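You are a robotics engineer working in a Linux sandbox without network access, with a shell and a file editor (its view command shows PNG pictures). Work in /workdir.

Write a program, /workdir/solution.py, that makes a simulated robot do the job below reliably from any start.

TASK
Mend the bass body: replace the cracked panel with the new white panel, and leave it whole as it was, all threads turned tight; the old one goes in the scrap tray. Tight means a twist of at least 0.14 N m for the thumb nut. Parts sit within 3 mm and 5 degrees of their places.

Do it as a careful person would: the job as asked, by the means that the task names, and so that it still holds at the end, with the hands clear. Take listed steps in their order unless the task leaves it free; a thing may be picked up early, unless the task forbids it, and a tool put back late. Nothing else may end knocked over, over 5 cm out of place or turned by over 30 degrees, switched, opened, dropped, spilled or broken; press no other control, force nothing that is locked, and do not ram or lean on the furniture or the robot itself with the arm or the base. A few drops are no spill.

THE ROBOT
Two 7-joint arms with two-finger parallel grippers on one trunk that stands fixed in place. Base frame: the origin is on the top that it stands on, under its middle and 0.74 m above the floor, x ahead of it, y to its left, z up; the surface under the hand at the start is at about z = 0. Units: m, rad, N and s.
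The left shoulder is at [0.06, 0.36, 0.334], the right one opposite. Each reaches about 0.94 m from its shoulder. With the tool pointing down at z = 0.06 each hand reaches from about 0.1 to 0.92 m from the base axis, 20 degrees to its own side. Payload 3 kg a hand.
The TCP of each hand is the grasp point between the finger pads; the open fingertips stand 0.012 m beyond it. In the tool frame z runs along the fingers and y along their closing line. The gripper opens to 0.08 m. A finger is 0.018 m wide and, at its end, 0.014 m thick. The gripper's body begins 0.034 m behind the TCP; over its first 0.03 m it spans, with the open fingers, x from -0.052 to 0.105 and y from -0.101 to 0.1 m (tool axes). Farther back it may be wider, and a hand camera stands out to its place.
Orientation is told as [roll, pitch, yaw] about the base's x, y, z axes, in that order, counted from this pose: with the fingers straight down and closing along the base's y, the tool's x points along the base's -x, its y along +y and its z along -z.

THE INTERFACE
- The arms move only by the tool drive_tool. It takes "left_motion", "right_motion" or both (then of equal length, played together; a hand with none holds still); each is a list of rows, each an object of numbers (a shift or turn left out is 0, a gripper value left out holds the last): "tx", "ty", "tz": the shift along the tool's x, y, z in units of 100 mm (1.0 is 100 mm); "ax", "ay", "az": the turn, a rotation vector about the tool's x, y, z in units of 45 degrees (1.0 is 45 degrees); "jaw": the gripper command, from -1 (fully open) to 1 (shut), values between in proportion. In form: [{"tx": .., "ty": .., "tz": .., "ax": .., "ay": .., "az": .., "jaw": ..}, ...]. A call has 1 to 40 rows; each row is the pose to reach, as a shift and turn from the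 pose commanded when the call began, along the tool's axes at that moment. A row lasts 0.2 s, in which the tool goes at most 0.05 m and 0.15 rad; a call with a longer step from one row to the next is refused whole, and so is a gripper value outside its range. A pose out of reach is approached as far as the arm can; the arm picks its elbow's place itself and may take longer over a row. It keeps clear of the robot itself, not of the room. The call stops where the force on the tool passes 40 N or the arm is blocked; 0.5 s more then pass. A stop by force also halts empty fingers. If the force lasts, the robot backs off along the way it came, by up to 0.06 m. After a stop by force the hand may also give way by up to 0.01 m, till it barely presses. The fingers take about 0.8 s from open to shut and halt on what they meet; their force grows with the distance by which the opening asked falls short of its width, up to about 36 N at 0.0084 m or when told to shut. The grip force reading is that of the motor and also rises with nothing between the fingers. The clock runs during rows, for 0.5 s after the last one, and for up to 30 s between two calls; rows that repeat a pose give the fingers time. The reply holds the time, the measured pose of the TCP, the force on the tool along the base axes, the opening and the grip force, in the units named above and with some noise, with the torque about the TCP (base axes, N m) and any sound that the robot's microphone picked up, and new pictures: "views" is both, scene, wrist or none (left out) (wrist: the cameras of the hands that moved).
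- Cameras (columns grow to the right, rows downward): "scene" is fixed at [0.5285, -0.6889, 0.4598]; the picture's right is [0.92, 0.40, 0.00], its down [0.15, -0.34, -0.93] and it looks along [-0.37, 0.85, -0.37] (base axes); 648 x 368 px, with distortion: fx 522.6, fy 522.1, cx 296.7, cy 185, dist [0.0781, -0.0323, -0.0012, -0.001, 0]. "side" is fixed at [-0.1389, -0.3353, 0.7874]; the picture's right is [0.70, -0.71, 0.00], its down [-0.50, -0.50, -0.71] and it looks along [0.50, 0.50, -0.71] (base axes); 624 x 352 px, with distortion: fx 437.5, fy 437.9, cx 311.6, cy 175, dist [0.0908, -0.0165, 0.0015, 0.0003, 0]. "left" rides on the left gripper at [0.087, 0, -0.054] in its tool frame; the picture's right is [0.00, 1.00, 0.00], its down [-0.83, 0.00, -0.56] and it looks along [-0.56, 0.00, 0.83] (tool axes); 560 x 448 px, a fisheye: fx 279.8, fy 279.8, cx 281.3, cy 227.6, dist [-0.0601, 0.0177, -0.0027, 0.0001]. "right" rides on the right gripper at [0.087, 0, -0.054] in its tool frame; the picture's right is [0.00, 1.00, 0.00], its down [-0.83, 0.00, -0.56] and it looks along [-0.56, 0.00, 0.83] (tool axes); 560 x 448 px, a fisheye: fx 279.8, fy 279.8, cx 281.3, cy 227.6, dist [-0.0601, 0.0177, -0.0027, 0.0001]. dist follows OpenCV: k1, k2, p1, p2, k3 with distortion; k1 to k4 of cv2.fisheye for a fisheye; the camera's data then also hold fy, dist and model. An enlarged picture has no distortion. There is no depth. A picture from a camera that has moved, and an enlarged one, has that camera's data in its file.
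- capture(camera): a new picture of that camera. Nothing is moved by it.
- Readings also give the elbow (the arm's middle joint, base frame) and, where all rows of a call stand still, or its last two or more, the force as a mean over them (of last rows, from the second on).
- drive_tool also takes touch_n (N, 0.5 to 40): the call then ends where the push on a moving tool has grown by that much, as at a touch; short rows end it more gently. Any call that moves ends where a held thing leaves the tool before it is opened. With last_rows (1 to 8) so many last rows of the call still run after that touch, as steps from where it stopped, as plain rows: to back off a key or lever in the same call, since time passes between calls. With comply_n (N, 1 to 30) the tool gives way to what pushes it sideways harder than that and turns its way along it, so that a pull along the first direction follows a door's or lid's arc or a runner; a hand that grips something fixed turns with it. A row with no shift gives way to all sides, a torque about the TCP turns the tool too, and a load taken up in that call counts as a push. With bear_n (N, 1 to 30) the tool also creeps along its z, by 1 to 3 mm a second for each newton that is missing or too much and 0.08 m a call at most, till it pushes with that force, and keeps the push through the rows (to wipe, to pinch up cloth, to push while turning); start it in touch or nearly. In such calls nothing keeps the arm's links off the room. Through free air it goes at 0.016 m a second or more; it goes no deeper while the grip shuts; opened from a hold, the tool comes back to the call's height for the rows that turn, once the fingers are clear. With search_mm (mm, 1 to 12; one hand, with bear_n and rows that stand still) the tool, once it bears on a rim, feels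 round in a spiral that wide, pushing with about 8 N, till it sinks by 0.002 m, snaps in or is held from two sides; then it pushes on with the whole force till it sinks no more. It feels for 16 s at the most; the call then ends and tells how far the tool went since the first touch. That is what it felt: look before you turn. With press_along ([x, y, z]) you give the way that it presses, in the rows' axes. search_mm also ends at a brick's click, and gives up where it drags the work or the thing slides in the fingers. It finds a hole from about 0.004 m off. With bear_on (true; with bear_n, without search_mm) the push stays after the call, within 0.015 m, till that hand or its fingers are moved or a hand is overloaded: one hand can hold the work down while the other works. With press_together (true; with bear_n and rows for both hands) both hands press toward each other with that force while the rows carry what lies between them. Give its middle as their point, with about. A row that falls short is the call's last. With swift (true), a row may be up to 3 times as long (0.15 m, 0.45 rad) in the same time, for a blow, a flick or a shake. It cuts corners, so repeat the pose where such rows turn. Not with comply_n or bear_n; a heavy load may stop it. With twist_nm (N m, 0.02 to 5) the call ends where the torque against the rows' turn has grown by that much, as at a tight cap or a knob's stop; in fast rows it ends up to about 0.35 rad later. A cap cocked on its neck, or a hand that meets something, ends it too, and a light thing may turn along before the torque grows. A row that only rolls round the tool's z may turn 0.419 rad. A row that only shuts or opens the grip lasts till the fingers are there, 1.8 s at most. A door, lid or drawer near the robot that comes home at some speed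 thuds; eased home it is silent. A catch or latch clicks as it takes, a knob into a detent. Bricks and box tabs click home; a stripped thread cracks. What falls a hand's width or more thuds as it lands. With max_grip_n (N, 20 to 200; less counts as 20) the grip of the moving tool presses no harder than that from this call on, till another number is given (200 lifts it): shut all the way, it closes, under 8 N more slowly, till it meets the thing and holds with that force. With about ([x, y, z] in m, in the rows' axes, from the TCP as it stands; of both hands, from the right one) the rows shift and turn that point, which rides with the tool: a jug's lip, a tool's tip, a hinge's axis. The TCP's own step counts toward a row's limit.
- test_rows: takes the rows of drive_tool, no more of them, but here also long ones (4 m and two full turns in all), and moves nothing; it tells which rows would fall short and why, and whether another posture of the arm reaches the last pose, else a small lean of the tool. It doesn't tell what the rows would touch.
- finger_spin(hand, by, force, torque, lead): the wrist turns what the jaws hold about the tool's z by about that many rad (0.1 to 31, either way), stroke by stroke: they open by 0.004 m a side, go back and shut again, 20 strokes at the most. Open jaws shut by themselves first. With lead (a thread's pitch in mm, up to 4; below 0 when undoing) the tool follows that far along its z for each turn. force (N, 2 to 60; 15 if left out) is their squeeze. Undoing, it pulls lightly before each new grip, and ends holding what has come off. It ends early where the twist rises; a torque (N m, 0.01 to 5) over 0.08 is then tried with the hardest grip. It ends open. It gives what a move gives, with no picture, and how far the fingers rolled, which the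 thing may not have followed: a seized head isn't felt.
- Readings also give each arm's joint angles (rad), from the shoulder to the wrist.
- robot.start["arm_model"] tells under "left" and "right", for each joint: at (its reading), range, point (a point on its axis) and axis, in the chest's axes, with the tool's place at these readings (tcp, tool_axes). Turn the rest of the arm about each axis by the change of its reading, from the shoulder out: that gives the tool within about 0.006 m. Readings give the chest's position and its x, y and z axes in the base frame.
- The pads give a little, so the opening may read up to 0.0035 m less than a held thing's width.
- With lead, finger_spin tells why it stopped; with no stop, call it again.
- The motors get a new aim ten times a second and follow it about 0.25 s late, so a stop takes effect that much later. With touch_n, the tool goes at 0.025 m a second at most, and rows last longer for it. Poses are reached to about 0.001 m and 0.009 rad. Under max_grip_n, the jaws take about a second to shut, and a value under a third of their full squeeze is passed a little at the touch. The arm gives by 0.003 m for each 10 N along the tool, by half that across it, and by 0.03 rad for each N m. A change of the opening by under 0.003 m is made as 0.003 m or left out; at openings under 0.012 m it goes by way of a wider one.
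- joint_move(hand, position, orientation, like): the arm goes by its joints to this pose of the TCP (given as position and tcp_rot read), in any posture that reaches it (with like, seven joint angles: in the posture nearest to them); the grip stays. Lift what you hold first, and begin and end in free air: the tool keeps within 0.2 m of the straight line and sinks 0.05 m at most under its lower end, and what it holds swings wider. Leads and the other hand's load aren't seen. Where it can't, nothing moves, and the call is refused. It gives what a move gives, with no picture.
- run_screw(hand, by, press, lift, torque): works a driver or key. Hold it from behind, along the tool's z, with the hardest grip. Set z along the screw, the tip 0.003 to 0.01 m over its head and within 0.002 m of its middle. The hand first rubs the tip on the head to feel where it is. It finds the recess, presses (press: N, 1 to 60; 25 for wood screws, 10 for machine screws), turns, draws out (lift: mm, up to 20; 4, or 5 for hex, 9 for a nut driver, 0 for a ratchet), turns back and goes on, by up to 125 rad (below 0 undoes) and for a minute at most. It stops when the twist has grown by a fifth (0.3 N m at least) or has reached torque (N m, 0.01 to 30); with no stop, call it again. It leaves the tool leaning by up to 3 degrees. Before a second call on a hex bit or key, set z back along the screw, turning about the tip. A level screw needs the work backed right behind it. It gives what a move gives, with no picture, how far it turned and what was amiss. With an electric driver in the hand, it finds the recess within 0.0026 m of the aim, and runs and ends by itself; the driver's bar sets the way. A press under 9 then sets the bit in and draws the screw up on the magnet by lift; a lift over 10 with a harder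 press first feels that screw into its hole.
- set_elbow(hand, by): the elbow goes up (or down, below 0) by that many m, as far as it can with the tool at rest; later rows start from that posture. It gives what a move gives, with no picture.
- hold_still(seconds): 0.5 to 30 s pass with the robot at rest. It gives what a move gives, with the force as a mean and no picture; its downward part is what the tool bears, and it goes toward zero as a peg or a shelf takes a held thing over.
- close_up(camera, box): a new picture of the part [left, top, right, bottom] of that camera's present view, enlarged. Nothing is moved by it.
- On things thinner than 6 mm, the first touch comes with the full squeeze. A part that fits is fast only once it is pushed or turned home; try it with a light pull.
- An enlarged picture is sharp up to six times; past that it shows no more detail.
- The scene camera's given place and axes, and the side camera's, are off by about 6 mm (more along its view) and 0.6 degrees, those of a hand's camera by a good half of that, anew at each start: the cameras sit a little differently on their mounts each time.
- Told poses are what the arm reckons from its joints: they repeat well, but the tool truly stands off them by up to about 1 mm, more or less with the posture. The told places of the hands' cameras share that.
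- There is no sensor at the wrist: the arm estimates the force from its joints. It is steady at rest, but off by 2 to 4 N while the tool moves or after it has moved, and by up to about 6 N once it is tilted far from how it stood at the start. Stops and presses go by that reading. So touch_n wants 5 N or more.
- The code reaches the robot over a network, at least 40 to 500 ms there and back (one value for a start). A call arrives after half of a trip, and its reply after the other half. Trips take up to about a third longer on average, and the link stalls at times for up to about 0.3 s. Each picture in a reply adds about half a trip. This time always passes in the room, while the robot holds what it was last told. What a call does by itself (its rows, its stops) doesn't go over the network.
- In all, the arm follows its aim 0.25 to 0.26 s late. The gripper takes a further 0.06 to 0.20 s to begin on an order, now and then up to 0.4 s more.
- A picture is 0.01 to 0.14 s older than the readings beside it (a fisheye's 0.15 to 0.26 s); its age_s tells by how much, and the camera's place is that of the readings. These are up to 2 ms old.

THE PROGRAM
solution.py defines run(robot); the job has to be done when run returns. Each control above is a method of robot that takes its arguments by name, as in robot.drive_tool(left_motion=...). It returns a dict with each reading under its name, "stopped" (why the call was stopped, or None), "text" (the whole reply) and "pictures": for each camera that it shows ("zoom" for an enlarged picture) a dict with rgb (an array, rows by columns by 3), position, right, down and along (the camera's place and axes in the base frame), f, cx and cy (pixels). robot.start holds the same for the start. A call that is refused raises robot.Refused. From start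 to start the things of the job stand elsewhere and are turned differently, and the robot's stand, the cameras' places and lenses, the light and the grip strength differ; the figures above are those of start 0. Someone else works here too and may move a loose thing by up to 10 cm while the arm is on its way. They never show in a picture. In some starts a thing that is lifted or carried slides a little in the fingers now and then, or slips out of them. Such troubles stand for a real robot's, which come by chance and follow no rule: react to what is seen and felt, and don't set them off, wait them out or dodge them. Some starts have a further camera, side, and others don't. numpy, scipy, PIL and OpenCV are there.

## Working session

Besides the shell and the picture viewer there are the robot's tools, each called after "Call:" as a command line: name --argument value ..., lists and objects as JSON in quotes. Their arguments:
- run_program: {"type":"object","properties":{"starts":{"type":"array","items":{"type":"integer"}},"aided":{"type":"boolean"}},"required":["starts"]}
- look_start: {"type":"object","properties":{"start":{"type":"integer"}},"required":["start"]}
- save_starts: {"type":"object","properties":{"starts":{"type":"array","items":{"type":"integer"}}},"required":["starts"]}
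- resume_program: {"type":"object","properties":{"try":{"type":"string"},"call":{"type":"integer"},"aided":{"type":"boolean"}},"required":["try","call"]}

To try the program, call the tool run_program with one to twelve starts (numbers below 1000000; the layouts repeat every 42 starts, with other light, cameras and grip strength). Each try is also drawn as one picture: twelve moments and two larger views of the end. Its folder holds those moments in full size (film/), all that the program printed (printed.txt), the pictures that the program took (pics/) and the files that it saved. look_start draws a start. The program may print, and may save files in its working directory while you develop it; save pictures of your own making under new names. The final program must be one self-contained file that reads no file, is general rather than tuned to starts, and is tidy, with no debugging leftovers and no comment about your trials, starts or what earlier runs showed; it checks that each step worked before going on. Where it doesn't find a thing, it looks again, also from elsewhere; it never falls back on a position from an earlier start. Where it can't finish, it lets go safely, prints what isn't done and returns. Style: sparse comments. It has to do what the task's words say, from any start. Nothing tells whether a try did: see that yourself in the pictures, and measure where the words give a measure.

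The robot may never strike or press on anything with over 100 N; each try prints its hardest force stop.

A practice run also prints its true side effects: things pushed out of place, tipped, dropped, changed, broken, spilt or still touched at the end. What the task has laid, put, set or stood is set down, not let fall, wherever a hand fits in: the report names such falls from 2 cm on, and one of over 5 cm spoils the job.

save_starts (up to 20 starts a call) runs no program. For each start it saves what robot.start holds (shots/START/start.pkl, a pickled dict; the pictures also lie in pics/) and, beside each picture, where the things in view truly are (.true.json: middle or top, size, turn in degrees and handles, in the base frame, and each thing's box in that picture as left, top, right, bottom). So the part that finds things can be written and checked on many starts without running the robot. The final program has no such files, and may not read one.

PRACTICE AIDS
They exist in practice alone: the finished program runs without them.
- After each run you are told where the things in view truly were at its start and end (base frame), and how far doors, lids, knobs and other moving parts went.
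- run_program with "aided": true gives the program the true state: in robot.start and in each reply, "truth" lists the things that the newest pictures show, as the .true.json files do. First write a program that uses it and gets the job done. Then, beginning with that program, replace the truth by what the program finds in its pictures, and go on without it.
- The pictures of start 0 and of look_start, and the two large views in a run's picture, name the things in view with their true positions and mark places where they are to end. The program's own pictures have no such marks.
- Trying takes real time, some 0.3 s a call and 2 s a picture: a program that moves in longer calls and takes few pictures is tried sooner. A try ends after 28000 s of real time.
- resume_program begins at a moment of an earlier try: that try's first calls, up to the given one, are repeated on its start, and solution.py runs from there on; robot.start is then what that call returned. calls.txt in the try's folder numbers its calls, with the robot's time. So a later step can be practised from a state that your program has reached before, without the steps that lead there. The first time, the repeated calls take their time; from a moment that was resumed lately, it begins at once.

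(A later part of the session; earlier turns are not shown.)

```bash
cd /workdir; cat > lay.py <<'E'
import json,glob,pickle
for s in range(46):
    T={}
    for c in ['scene','side','left','right']:
        try: d=json.load(open(f'shots/{s}/pics/000_{c}.true.json'))
        except: continue
        for t in d['things']:
            if 'centre' in t: T[(t['name'],tuple(t['centre']))]=t
    d=pickle.load(open(f'shots/{s}/start.pkl','rb'))
    o=f"{s:2d} {len(d['pictures'])}"
    for n in ('bass body','white panel','scrap tray','leaflet'):
        for k,t in T.items():
            if k[0]==n: o+=f" |{n[:4]} {t['centre'][0]:.3f} {t['centre'][1]:.3f} {t['yaw']:.0f}"
    o+=' '+str([(k[0],k[1]) for k in T if k[0] not in ('bass body','white panel','cracked panel','scrap tray','leaflet','switch tip','thumb nut','dome knob')])
    print(o)
E
python3 lay.py
```

```text
 0 4 |bass 0.349 -0.190 -90 |whit 0.223 0.175 -90 |scra 0.344 0.195 -84 |leaf 0.546 0.256 -90 []
 1 4 |bass 0.349 -0.190 -90 |whit 0.223 0.175 -90 |scra 0.380 0.199 -88 |leaf 0.563 0.259 -90 []
 2 4 |bass 0.349 -0.190 -90 |whit 0.223 0.175 -90 |scra 0.349 0.208 -90 |leaf 0.556 0.265 -85 []
 3 4 |bass 0.399 -0.090 -90 |whit 0.273 0.275 -90 |scra 0.401 0.322 -104 |leaf 0.618 0.371 -89 []
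 4 4 |bass 0.399 -0.140 -90 |whit 0.270 0.226 -97 |scra 0.431 0.233 -92 |leaf 0.627 0.310 -90 []
 5 4 |bass 0.399 -0.190 -90 |whit 0.273 0.175 -90 |scra 0.392 0.223 -103 |leaf 0.602 0.270 -91 []
 6 4 |bass 0.399 -0.090 -90 |whit 0.273 0.275 -90 |scra 0.395 0.333 -74 |leaf 0.627 0.360 -90 []
 7 4 |bass 0.399 -0.240 -90 |whit 0.273 0.127 -91 |scra 0.393 0.180 -105 |leaf 0.612 0.211 -89 [('patch plug', (0.341, -0.671, 0.007))]
 8 4 |bass 0.349 -0.190 -90 |whit 0.223 0.175 -90 |scra 0.365 0.216 -108 |leaf 0.577 0.260 -90 []
 9 4 |bass 0.349 -0.240 -90 |whit 0.223 0.125 -90 |scra 0.364 0.162 -84 |leaf 0.565 0.209 -88 [('patch plug', (0.291, -0.671, 0.007))]
10 4 |bass 0.349 -0.240 -90 |whit 0.223 0.125 -90 |scra 0.357 0.147 -87 |leaf 0.583 0.209 -89 [('patch plug', (0.291, -0.671, 0.007)), ('patch plug', (0.249, -0.671, 0.007))]
11 4 |bass 0.349 -0.090 -90 |whit 0.223 0.275 -90 |scra 0.314 0.284 -89 |leaf 0.561 0.361 -90 []
12 4 |bass 0.349 -0.190 -90 |whit 0.223 0.175 -90 |scra 0.331 0.189 -83 |leaf 0.559 0.267 -92 []
13 4 |bass 0.299 -0.190 -90 |whit 0.173 0.175 -90 |scra 0.285 0.228 -91 |leaf 0.501 0.266 -87 []
14 4 |bass 0.399 -0.240 -90 |whit 0.273 0.125 -90 |scra 0.406 0.146 -104 |leaf 0.623 0.208 -93 [('patch plug', (0.341, -0.671, 0.007))]
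15 4 |bass 0.349 -0.190 -90 |whit 0.223 0.175 -90 |scra 0.344 0.199 -81 |leaf 0.550 0.262 -87 []
16 4 |bass 0.299 -0.190 -90 |whit 0.173 0.175 -90 |scra 0.306 0.216 -99 |leaf 0.504 0.254 -93 []
17 4 |bass 0.349 -0.190 -90 |whit 0.223 0.175 -90 |scra 0.342 0.200 -86 |leaf 0.545 0.263 -85 []
18 4 |bass 0.349 -0.190 -90 |whit 0.223 0.175 -90 |scra 0.367 0.217 -83 |leaf 0.562 0.257 -89 []
19 4 |bass 0.299 -0.190 -90 |whit 0.173 0.175 -90 |scra 0.265 0.200 -90 |leaf 0.520 0.263 -93 []
20 4 |bass 0.399 -0.140 -90 |whit 0.273 0.225 -90 |scra 0.386 0.269 -76 |leaf 0.624 0.321 -90 []
21 4 |bass 0.349 -0.090 -90 |whit 0.224 0.277 -91 |scra 0.321 0.295 -86 |leaf 0.567 0.367 -93 []
22 4 |bass 0.349 -0.190 -90 |whit 0.223 0.175 -90 |scra 0.330 0.197 -82 |leaf 0.566 0.269 -92 []
23 4 |bass 0.349 -0.190 -90 |whit 0.223 0.175 -90 |scra 0.340 0.231 -96 |leaf 0.555 0.267 -88 []
24 4 |bass 0.349 -0.240 -90 |whit 0.223 0.125 -90 |scra 0.322 0.160 -93 |leaf 0.571 0.213 -89 [('patch plug', (0.291, -0.671, 0.007)), ('patch plug', (0.249, -0.671, 0.007)), ('power plug', (0.207, -0.678, 0.006))]
25 4 |bass 0.399 -0.190 -90 |whit 0.273 0.175 -90 |scra 0.398 0.195 -107 |leaf 0.615 0.254 -95 []
26 4 |bass 0.349 -0.190 -90 |whit 0.223 0.175 -90 |scra 0.329 0.217 -82 |leaf 0.561 0.266 -87 []
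27 4 |bass 0.399 -0.240 -90 |whit 0.273 0.125 -90 |scra 0.397 0.180 -92 |leaf 0.627 0.210 -90 [('patch plug', (0.341, -0.671, 0.007)), ('patch plug', (0.299, -0.671, 0.007))]
28 4 |bass 0.349 -0.240 -90 |whit 0.223 0.125 -90 |scra 0.316 0.131 -90 |leaf 0.558 0.210 -89 [('patch plug', (0.291, -0.671, 0.007))]
29 4 |bass 0.299 -0.140 -90 |whit 0.172 0.241 -96 |scra 0.323 0.256 -98 |leaf 0.514 0.306 -92 []
30 4 |bass 0.349 -0.240 -90 |whit 0.223 0.125 -90 |scra 0.347 0.139 -95 |leaf 0.554 0.217 -92 [('patch plug', (0.291, -0.671, 0.007)), ('patch plug', (0.249, -0.671, 0.007))]
31 4 |bass 0.399 -0.240 -90 |whit 0.273 0.125 -90 |scra 0.426 0.184 -76 |leaf 0.627 0.210 -90 []
32 4 |bass 0.399 -0.090 -90 |whit 0.273 0.275 -90 |scra 0.391 0.329 -100 |leaf 0.604 0.371 -90 []
33 4 |bass 0.399 -0.190 -90 |whit 0.273 0.175 -90 |scra 0.418 0.216 -83 |leaf 0.607 0.260 -89 []
34 4 |bass 0.399 -0.190 -90 |whit 0.273 0.175 -90 |scra 0.422 0.198 -94 |leaf 0.603 0.268 -92 []
35 4 |bass 0.399 -0.240 -90 |whit 0.273 0.125 -90 |scra 0.417 0.148 -88 |leaf 0.602 0.207 -92 []
36 4 |bass 0.349 -0.190 -90 |whit 0.223 0.175 -90 |scra 0.347 0.205 -92 |leaf 0.536 0.260 -87 []
37 4 |bass 0.349 -0.190 -90 |whit 0.218 0.192 -92 |scra 0.342 0.203 -91 |leaf 0.553 0.262 -90 []
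38 4 |bass 0.299 -0.140 -90 |whit 0.173 0.225 -90 |scra 0.341 0.241 -93 |leaf 0.516 0.311 -89 []
39 4 |bass 0.349 -0.190 -90 |whit 0.223 0.175 -90 |leaf 0.558 0.268 -93 []
40 4 |bass 0.349 -0.090 -90 |whit 0.223 0.275 -90 |scra 0.360 0.332 -97 |leaf 0.566 0.361 -93 []
41 4 |bass 0.349 -0.190 -90 |whit 0.223 0.175 -90 |scra 0.341 0.228 -100 |leaf 0.547 0.269 -91 []
42 4 |bass 0.349 -0.190 -90 |whit 0.223 0.175 -90 |scra 0.344 0.196 -84 |leaf 0.546 0.256 -90 []
43 4 |bass 0.349 -0.190 -90 |whit 0.223 0.175 -90 |scra 0.380 0.200 -88 |leaf 0.563 0.259 -90 []
44 4 |bass 0.349 -0.190 -90 |whit 0.223 0.175 -90 |scra 0.349 0.208 -90 |leaf 0.556 0.265 -85 []
45 4 |bass 0.399 -0.090 -90 |whit 0.273 0.275 -90 |scra 0.401 0.322 -104 |leaf 0.618 0.371 -89 []
```

View /workdir/v/side0.png

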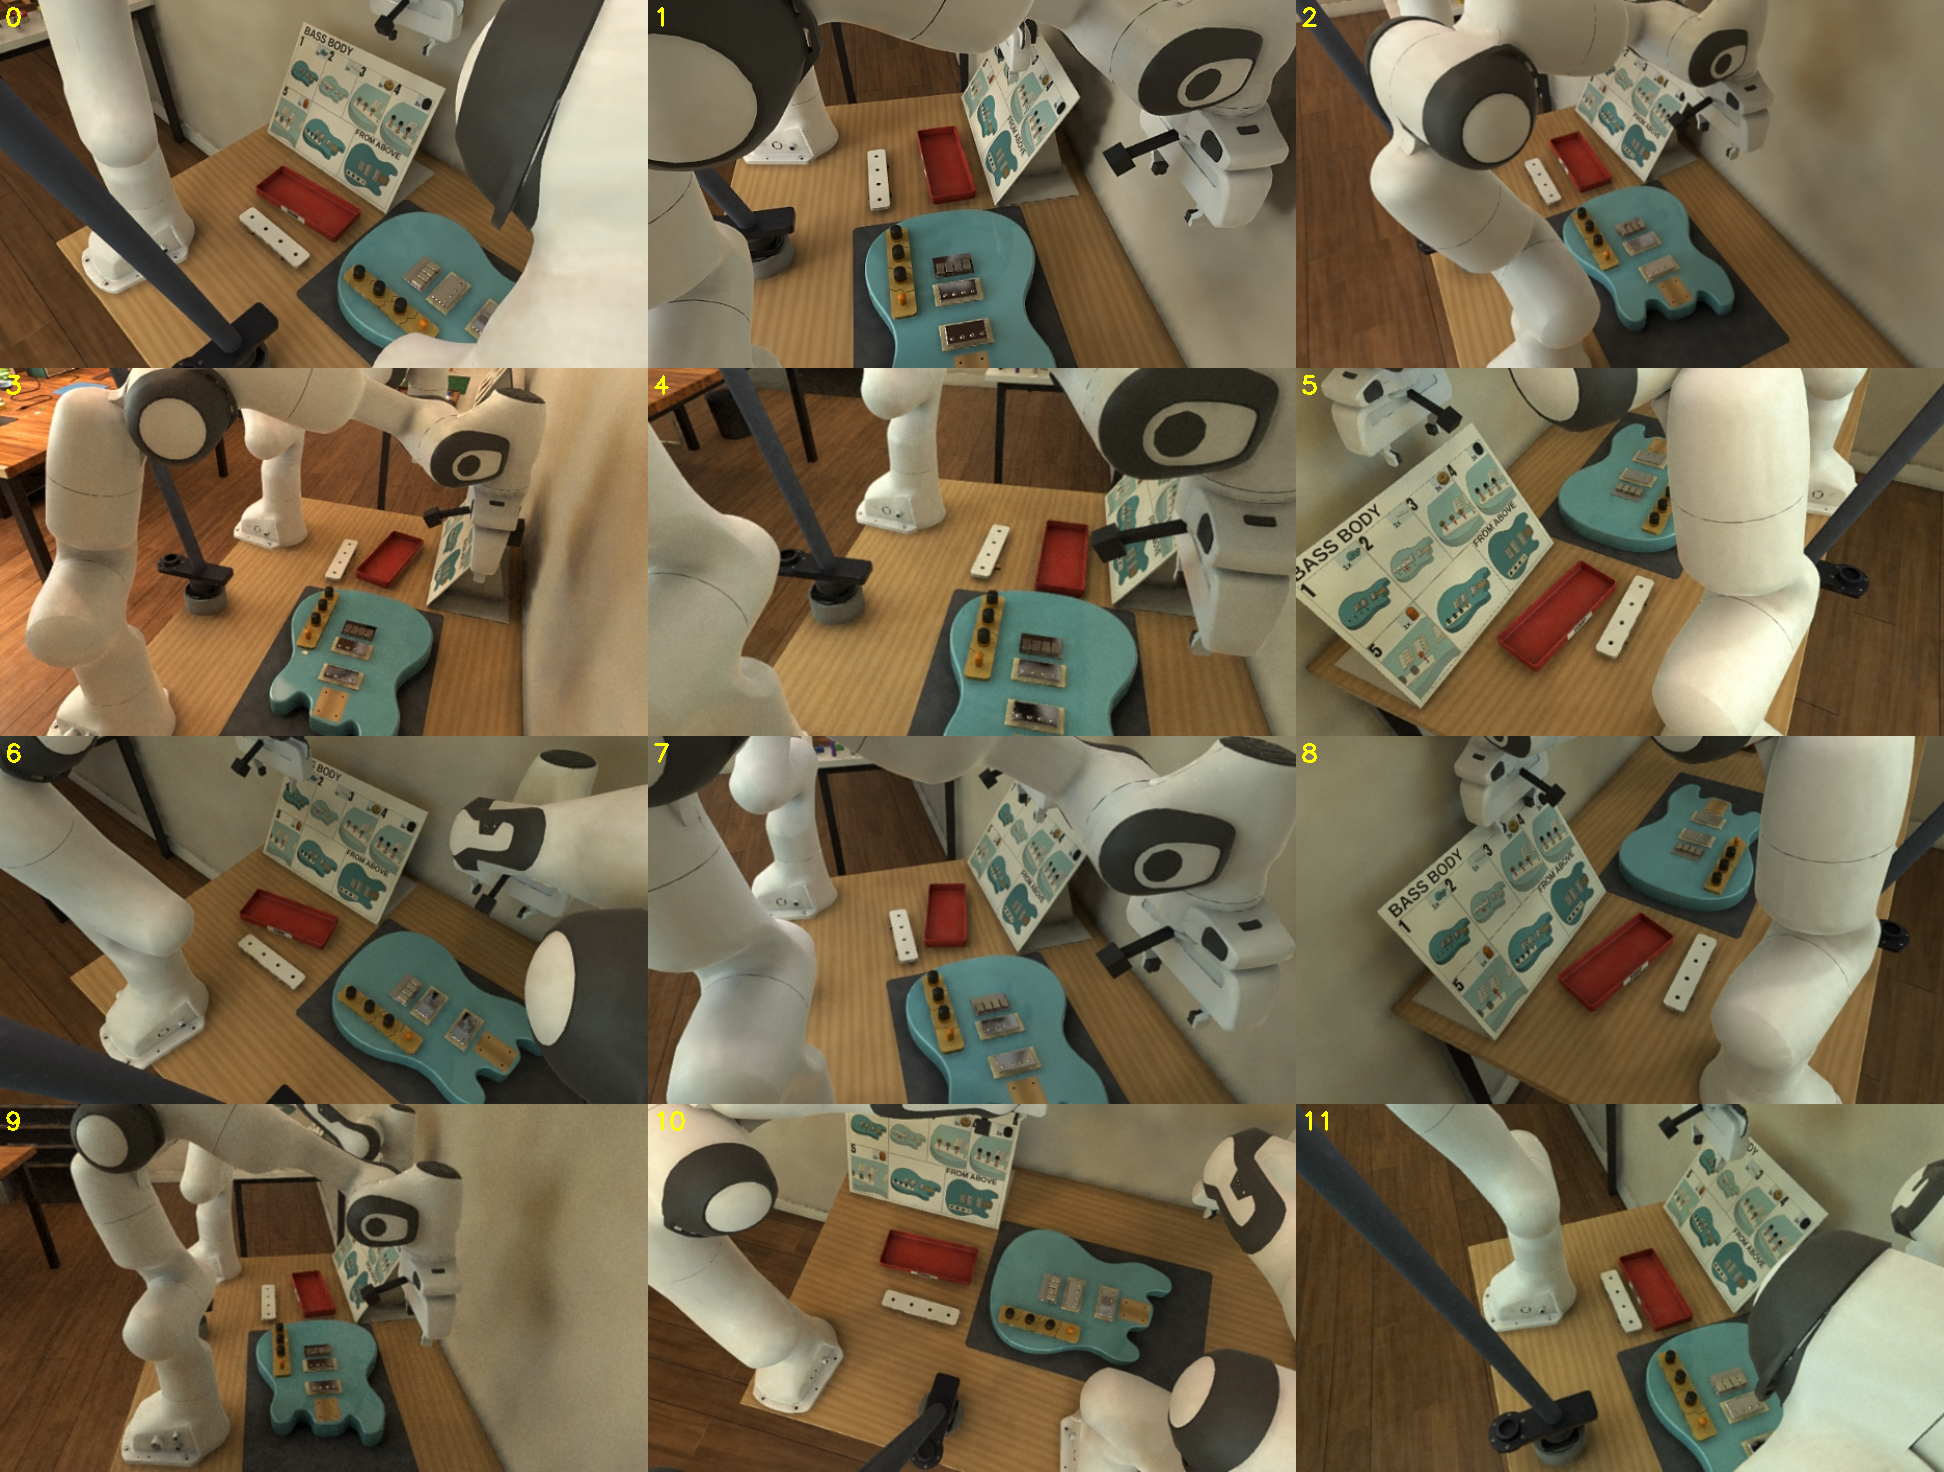

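View /workdir/v/scene0.png

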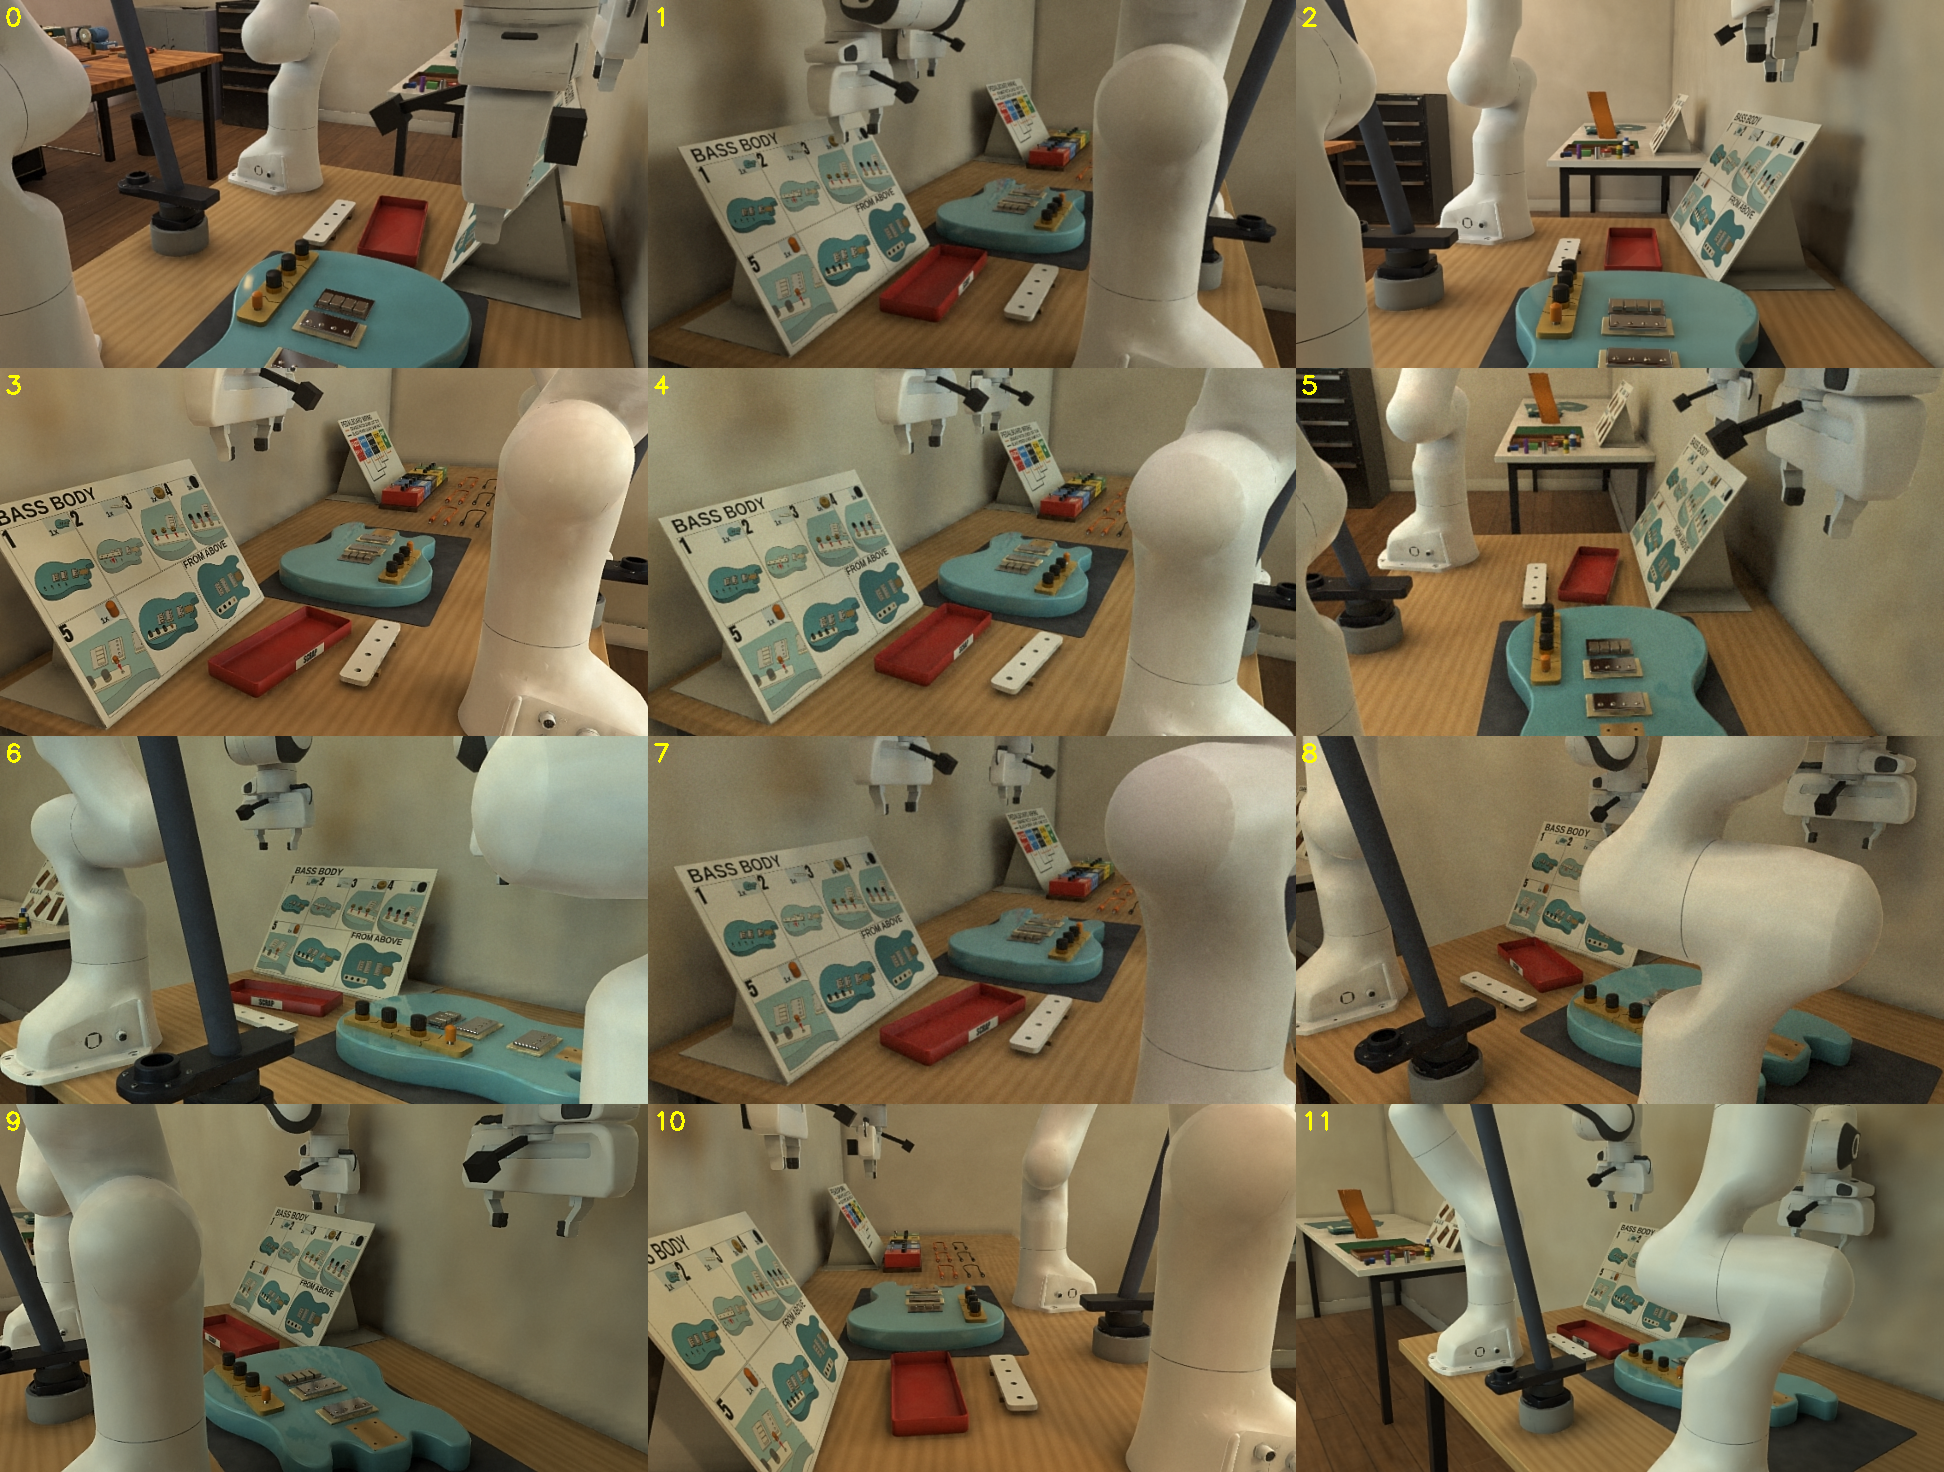

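```bash
cd /workdir; mkdir -p dev; cat > dev/base.py <<'E'
import math, pickle
import numpy as np
import cv2
from scipy.spatial.transform import Rotation as Rot

R0 = np.diag([-1.0, 1.0, -1.0])

def rot(yaw=0.0, pitch=0.0, roll=0.0):
    return Rot.from_euler('xyz', [roll, pitch, yaw]).as_matrix() @ R0

class Arm:
    def __init__(self, robot, side, st):
        self.robot, self.side, self.st = robot, side, st
    @property
    def p(self): return np.array(self.st['r'][self.side + '_position'], float)
    @property
    def R(self): return Rot.from_euler('xyz', self.st['r'][self.side + '_tcp_rot']).as_matrix() @ R0
    def get(self, k): return self.st['r'][self.side + '_' + k]
    def call(self, name, quiet=False, **kw):
        r = getattr(self.robot, name)(**kw)
        if self.side + '_position' in r: self.st['r'] = r
        if not quiet:
            extra = [l for l in r['text'].split('\n') if not l.startswith(('left_', 'right_', 'chest', 'time_s', 'truth'))]
            print(name, self.side, 't', r.get('time_s'), 'p', self.get('position'), 'rot', self.get('tcp_rot'), 'F', self.get('ft_force'), 'M', self.get('moment'), 'op', self.get('opening'), self.get('finger_force'), 'stop', r.get('stopped'), extra)
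        return r
    def rows(self, pts, jaw=None, step=0.04, turn=0.13):
        p0, Rs = self.p, self.R
        rows = []; a, Ra = p0, Rs
        for b, Rb in pts:
            b = np.array(b, float); Rb = Ra if Rb is None else Rb
            rv = Rot.from_matrix(Ra.T @ Rb).as_rotvec()
            n = max(1, math.ceil(np.linalg.norm(b - a) / step), math.ceil(np.linalg.norm(rv) / turn))
            for i in range(1, n + 1):
                t = Rs.T @ (a + (b - a) * i / n - p0) * 10
                w = Rot.from_matrix(Rs.T @ Ra @ Rot.from_rotvec(rv * i / n).as_matrix()).as_rotvec() / (math.pi / 4)
                row = dict(zip(('tx', 'ty', 'tz', 'ax', 'ay', 'az'), map(float, [*t, *w])))
                if jaw is not None: row['jaw'] = float(1 - 2 * jaw / 0.08)
                rows.append(row)
            a, Ra = b, Rb
        return rows
    def go(self, p, R=None, jaw=None, step=0.04, turn=0.13, hold=0, **kw):
        rows = self.rows([(p, R)], jaw, step, turn)
        rows += [rows[-1]] * hold
        return self.call('drive_tool', **{self.side + '_motion': rows}, **kw)
    def grip(self, w, **kw):
        return self.call('drive_tool', **{self.side + '_motion': [{'jaw': float(1 - 2 * w / 0.08)}]}, **kw)

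def save(name, r):
    pickle.dump(r, open(name + '.pkl', 'wb'))
E
cat > dev/ex1.py <<'E'
def run(robot):
    st = {'r': robot.start}
    L, R = Arm(robot, 'left', st), Arm(robot, 'right', st)
    r = robot.close_up(camera='side', box=[250, 15, 440, 125]); print(r['text'], {k:v for k,v in r['pictures']['zoom'].items() if k!='rgb'}, r['pictures']['zoom']['rgb'].shape)
    r = robot.close_up(camera='side', box=[250, 95, 440, 205])
    r = robot.close_up(camera='side', box=[325, 245, 429, 335])
    r = robot.close_up(camera='scene', box=[230, 235, 330, 330])
    r = R.go([0.254, -0.113, 0.20], rot(), views='wrist'); save('a', r)
    r = R.go([0.254, -0.113, 0.11], rot(), views='wrist'); save('b', r)
    r = robot.close_up(camera='right', box=[140, 100, 420, 324]); print(r['text'], {k:v for k,v in r['pictures']['zoom'].items() if k!='rgb'}, r['pictures']['zoom']['rgb'].shape)
    r = L.go([0.45, 0.2, 0.33], rot())
    r = L.go([0.223, 0.175, 0.20], rot(), views='wrist')
    r = L.go([0.223, 0.175, 0.07], rot(), views='wrist')
    r = robot.close_up(camera='left', box=[140, 100, 420, 324])
    r = robot.close_up(camera='scene', box=[290, 190, 380, 255])
    r = L.go([0.33, 0.25, 0.25], rot(pitch=-0.4), views='wrist')
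    r = robot.close_up(camera='left', box=[80, 40, 480, 340])
E
cat dev/base.py dev/ex1.py > solution.py
```

```text
(no output)
```

Call:
run_program --starts '[0]' --aided true

```text
start 0: the program ran to its end; ended at 17 s after 14 calls; force stops 0; side effects: none; picture: runs/005_start0/film.png
truly, at the start (base frame, m): white panel middle [0.223, 0.175, 0.012], turned -90.0 degrees; thumb nut middle [0.254, -0.041, 0.056], turned -90.0 degrees; dome knob middle [0.254, -0.041, 0.071], turned -90.0 degrees; thumb nut middle [0.254, -0.089, 0.056], turned -90.0 degrees; dome knob middle [0.254, -0.089, 0.071], turned -90.0 degrees; thumb nut middle [0.254, -0.137, 0.056], turned -90.0 degrees; dome knob middle [0.254, -0.137, 0.071], turned -90.0 degrees; switch tip middle [0.254, -0.185, 0.067], turned -90.0 degrees; cracked panel middle [0.254, -0.113, 0.048], turned -90.0 degrees; scrap tray top [0.344, 0.195, 0.004], turned -84.0 degrees; leaflet middle [0.546, 0.256, 0.133], turned -90.0 degrees; bass body middle [0.349, -0.19, 0.038], turned -90.0 degrees; scrap tray middle [0.344, 0.195, 0.013], turned -84.0 degrees
truly, at the end (base frame, m): white panel middle [0.223, 0.175, 0.012], turned -90.0 degrees; thumb nut middle [0.254, -0.041, 0.056], turned -90.0 degrees; dome knob middle [0.254, -0.041, 0.071], turned -90.0 degrees; thumb nut middle [0.254, -0.089, 0.056], turned -90.0 degrees; dome knob middle [0.254, -0.089, 0.071], turned -90.0 degrees; thumb nut middle [0.254, -0.137, 0.056], turned -90.0 degrees; dome knob middle [0.254, -0.137, 0.071], turned -90.0 degrees; switch tip middle [0.254, -0.185, 0.067], turned -90.0 degrees; cracked panel middle [0.254, -0.113, 0.048], turned -90.0 degrees; scrap tray top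 [0.344, 0.195, 0.004], turned -84.0 degrees; bass body middle [0.349, -0.19, 0.038], turned -90.0 degrees; scrap tray middle [0.344, 0.195, 0.013], turned -84.0 degrees; leaflet middle [0.546, 0.256, 0.133], turned -90.0 degrees
3.23 times; it has an f, cx and cy of its own {'position': array([-0.1389, -0.3353,  0.7874]), 'right': array([ 0.7042, -0.71  ,  0.    ]), 'down': array([-0.5029, -0.4988, -0.7059]), 'along': array([ 0.5012,  0.4971, -0.7083]), 'f': 1411.1, 'cx': 205.7, 'cy': 510.0, 'age_s': 0.115} (350, 624, 3)
drive_tool right t 4.2 p [0.2537, -0.1131, 0.1999] rot [-0.002, -0.005, -0.002] F [1.0, 0.8, 0.2] M [-0.03, 0.02, 0.22] op 0.0801 0.1 stop None ["right joints allow a turn about the tool's z of: [1.92, -5.236]"]
drive_tool right t 5.8 p [0.2539, -0.1125, 0.1104] rot [-0.002, 0.0, 0.0] F [-0.6, 1.3, 1.1] M [-0.06, -0.04, 0.26] op 0.0801 0.1 stop None ["right joints allow a turn about the tool's z of: [1.92, -4.712]"]
1.63 times; it has an f, cx and cy of its own {'position': array([ 0.1676, -0.1121,  0.1643]), 'right': array([-3.e-04,  1.e+00,  5.e-04]), 'down': array([ 0.8275, -0.    ,  0.5616]), 'along': array([ 5.616e-01,  6.000e-04, -8.275e-01]), 'f': 454.9, 'cx': 283.1, 'cy': 315.4, 'age_s': 0.233} (560, 560, 3)
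drive_tool left t 8.9 p [0.4505, 0.2003, 0.3306] rot [0.0, 0.0, 0.0] F [-0.2, 0.6, 0.0] M [-0.04, -0.08, -0.07] op 0.0801 0.1 stop None ["left joints allow a turn about the tool's z of: [4.887, -2.443]"]
drive_tool left t 12.6 p [0.2228, 0.1752, 0.1998] rot [0.0, -0.002, 0.0] F [-0.9, -0.1, -1.0] M [0.03, -0.06, -0.07] op 0.0801 0.0 stop None ["left joints allow a turn about the tool's z of: [3.491, -2.094]"]
drive_tool left t 13.7 p [0.2232, 0.1738, 0.1893] rot [0.0, 0.0, 0.0] F [-0.7, -0.1, 0.4] M [0.02, -0.03, 0.0] op 0.0801 0.0 stop None ['left hand out of reach, approached as far as the arm can: row 1 (row 1: joint 2, 4 at its end (1 is at the shoulder); short by 0.022 m and 0.0 rad)', "left joints allow a turn about the tool's z of: [3.491, -2.094]"]
drive_tool left t 16.0 p [0.2333, 0.1792, 0.1942] rot [0.002, -0.028, 0.0] F [-0.3, 0.1, -0.5] M [0.05, -0.03, 0.0] op 0.0801 0.0 stop None ['left hand out of reach, approached as far as the arm can: row 1 (row 1: joint 2, 4 at its end (1 is at the shoulder); short by 0.024 m and 0.07 rad)', "left joints allow a turn about the tool's z of: [3.491, -2.094]"]
```

```bash
cd /workdir; ls runs/005_start0 runs/005_start0/pics runs/005_start0/film; cat runs/005_start0/calls.txt | cut -c1-300; head -c 1500 runs/005_start0/printed.txt
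```

```text
runs/005_start0:
a.pkl
b.pkl
calls.txt
film
film.png
pics
printed.txt
solution.py

runs/005_start0/film:
00_0s.png
01_0s.png
02_6s.png
03_6s.png
04_6s.png
05_6s.png
06_13s.png
07_13s.png
08_13s.png
09_13s.png
10_17s.png
11_17s.png

runs/005_start0/pics:
000_left.json
000_left.png
000_right.json
000_right.png
000_scene.json
000_scene.png
000_side.json
000_side.png
001_zoom.json
001_zoom.png
002_zoom.json
002_zoom.png
003_zoom.json
003_zoom.png
004_zoom.json
004_zoom.png
005_right.json
005_right.png
006_right.json
006_right.png
008_zoom.json
008_zoom.png
010_left.json
010_left.png
012_left.json
012_left.png
013_zoom.json
013_zoom.png
014_zoom.json
014_zoom.png
015_left.json
015_left.png
016_zoom.json
016_zoom.png
1 0.3 s close_up
2 0.8 s close_up
3 1.2 s close_up
4 1.6 s close_up
5 4.2 s drive_tool
6 5.8 s drive_tool
7 6.2 s close_up
8 8.9 s drive_tool
9 12.6 s drive_tool
10 13.7 s drive_tool
11 14.2 s close_up
12 14.8 s close_up
13 16.0 s drive_tool
14 16.4 s close_up
3.23 times; it has an f, cx and cy of its own {'position': array([-0.1389, -0.3353,  0.7874]), 'right': array([ 0.7042, -0.71  ,  0.    ]), 'down': array([-0.5029, -0.4988, -0.7059]), 'along': array([ 0.5012,  0.4971, -0.7083]), 'f': 1411.1, 'cx': 205.7, 'cy': 510.0, 'age_s': 0.115} (350, 624, 3)
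drive_tool right t 4.2 p [0.2537, -0.1131, 0.1999] rot [-0.002, -0.005, -0.002] F [1.0, 0.8, 0.2] M [-0.03, 0.02, 0.22] op 0.0801 0.1 stop None ["right joints allow a turn about the tool's z of: [1.92, -5.236]"]
drive_tool right t 5.8 p [0.2539, -0.1125, 0.1104] rot [-0.002, 0.0, 0.0] F [-0.6, 1.3, 1.1] M [-0.06, -0.04, 0.26] op 0.0801 0.1 stop None ["right joints allow a turn about the tool's z of: [1.92, -4.712]"]
1.63 times; it has an f, cx and cy of its own {'position': array([ 0.1676, -0.1121,  0.1643]), 'right': array([-3.e-04,  1.e+00,  5.e-04]), 'down': array([ 0.8275, -0.    ,  0.5616]), 'along': array([ 5.616e-01,  6.000e-04, -8.275e-01]), 'f': 454.9, 'cx': 283.1, 'cy': 315.4, 'age_s': 0.233} (560, 560, 3)
drive_tool left t 8.9 p [0.4505, 0.2003, 0.3306] rot [0.0, 0.0, 0.0] F [-0.2, 0.6, 0.0] M [-0.04, -0.08, -0.07] op 0.0801 0.1 stop None ["left joints allow a turn about the tool's z of: [4.887, -2.443]"]
drive_tool left t 12.6 p [0.2228, 0.1752, 0.1998] rot [0.0, -0.002, 0.0] F [-0.9, -0.1, -1.0] M [0.03, -0.06, -0.07] op 0.0801 0.0 stop None ["left joints allow a turn about the tool's z of: [3.491, -2.094]"]
drive_tool left t 13.7 p [0.2232, 0.1738, 0.1893] rot [0.0, 0.0
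```

View /workdir/runs/005_start0/film.png

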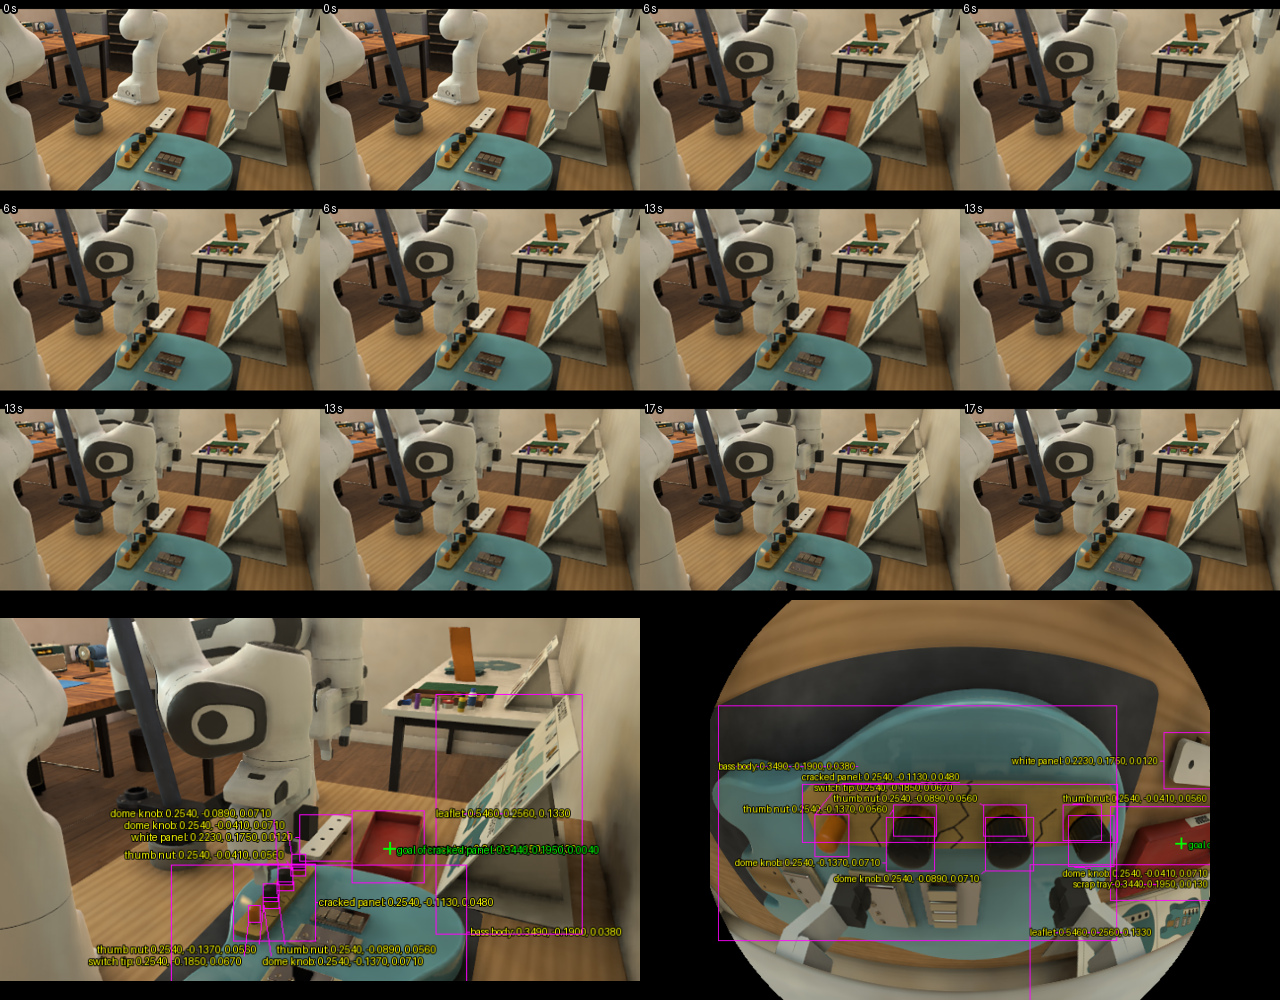

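```bash
cd /workdir; cat > mont.py <<'E'
import sys,cv2,numpy as np
out,cols=sys.argv[1],int(sys.argv[2]); fs=sys.argv[3:]
ims=[cv2.imread(f) for f in fs]
h=max(i.shape[0] for i in ims); w=max(i.shape[1] for i in ims)
cv=np.zeros((h*((len(ims)+cols-1)//cols),w*cols,3),np.uint8)
for k,(i,f) in enumerate(zip(ims,fs)):
    y,x=k//cols*h,k%cols*w
    cv[y:y+i.shape[0],x:x+i.shape[1]]=i
    cv2.putText(cv,f.split('/')[-1][:-4],(x+3,y+14),0,0.5,(0,255,255),1)
cv2.imwrite(out,cv)
E
P=runs/005_start0/pics; python3 mont.py v/m.png 3 $P/001_zoom.png $P/002_zoom.png $P/003_zoom.png $P/004_zoom.png $P/005_right.png $P/006_right.png $P/008_zoom.png $P/010_left.png $P/014_zoom.png
```

```text
(no output)
```

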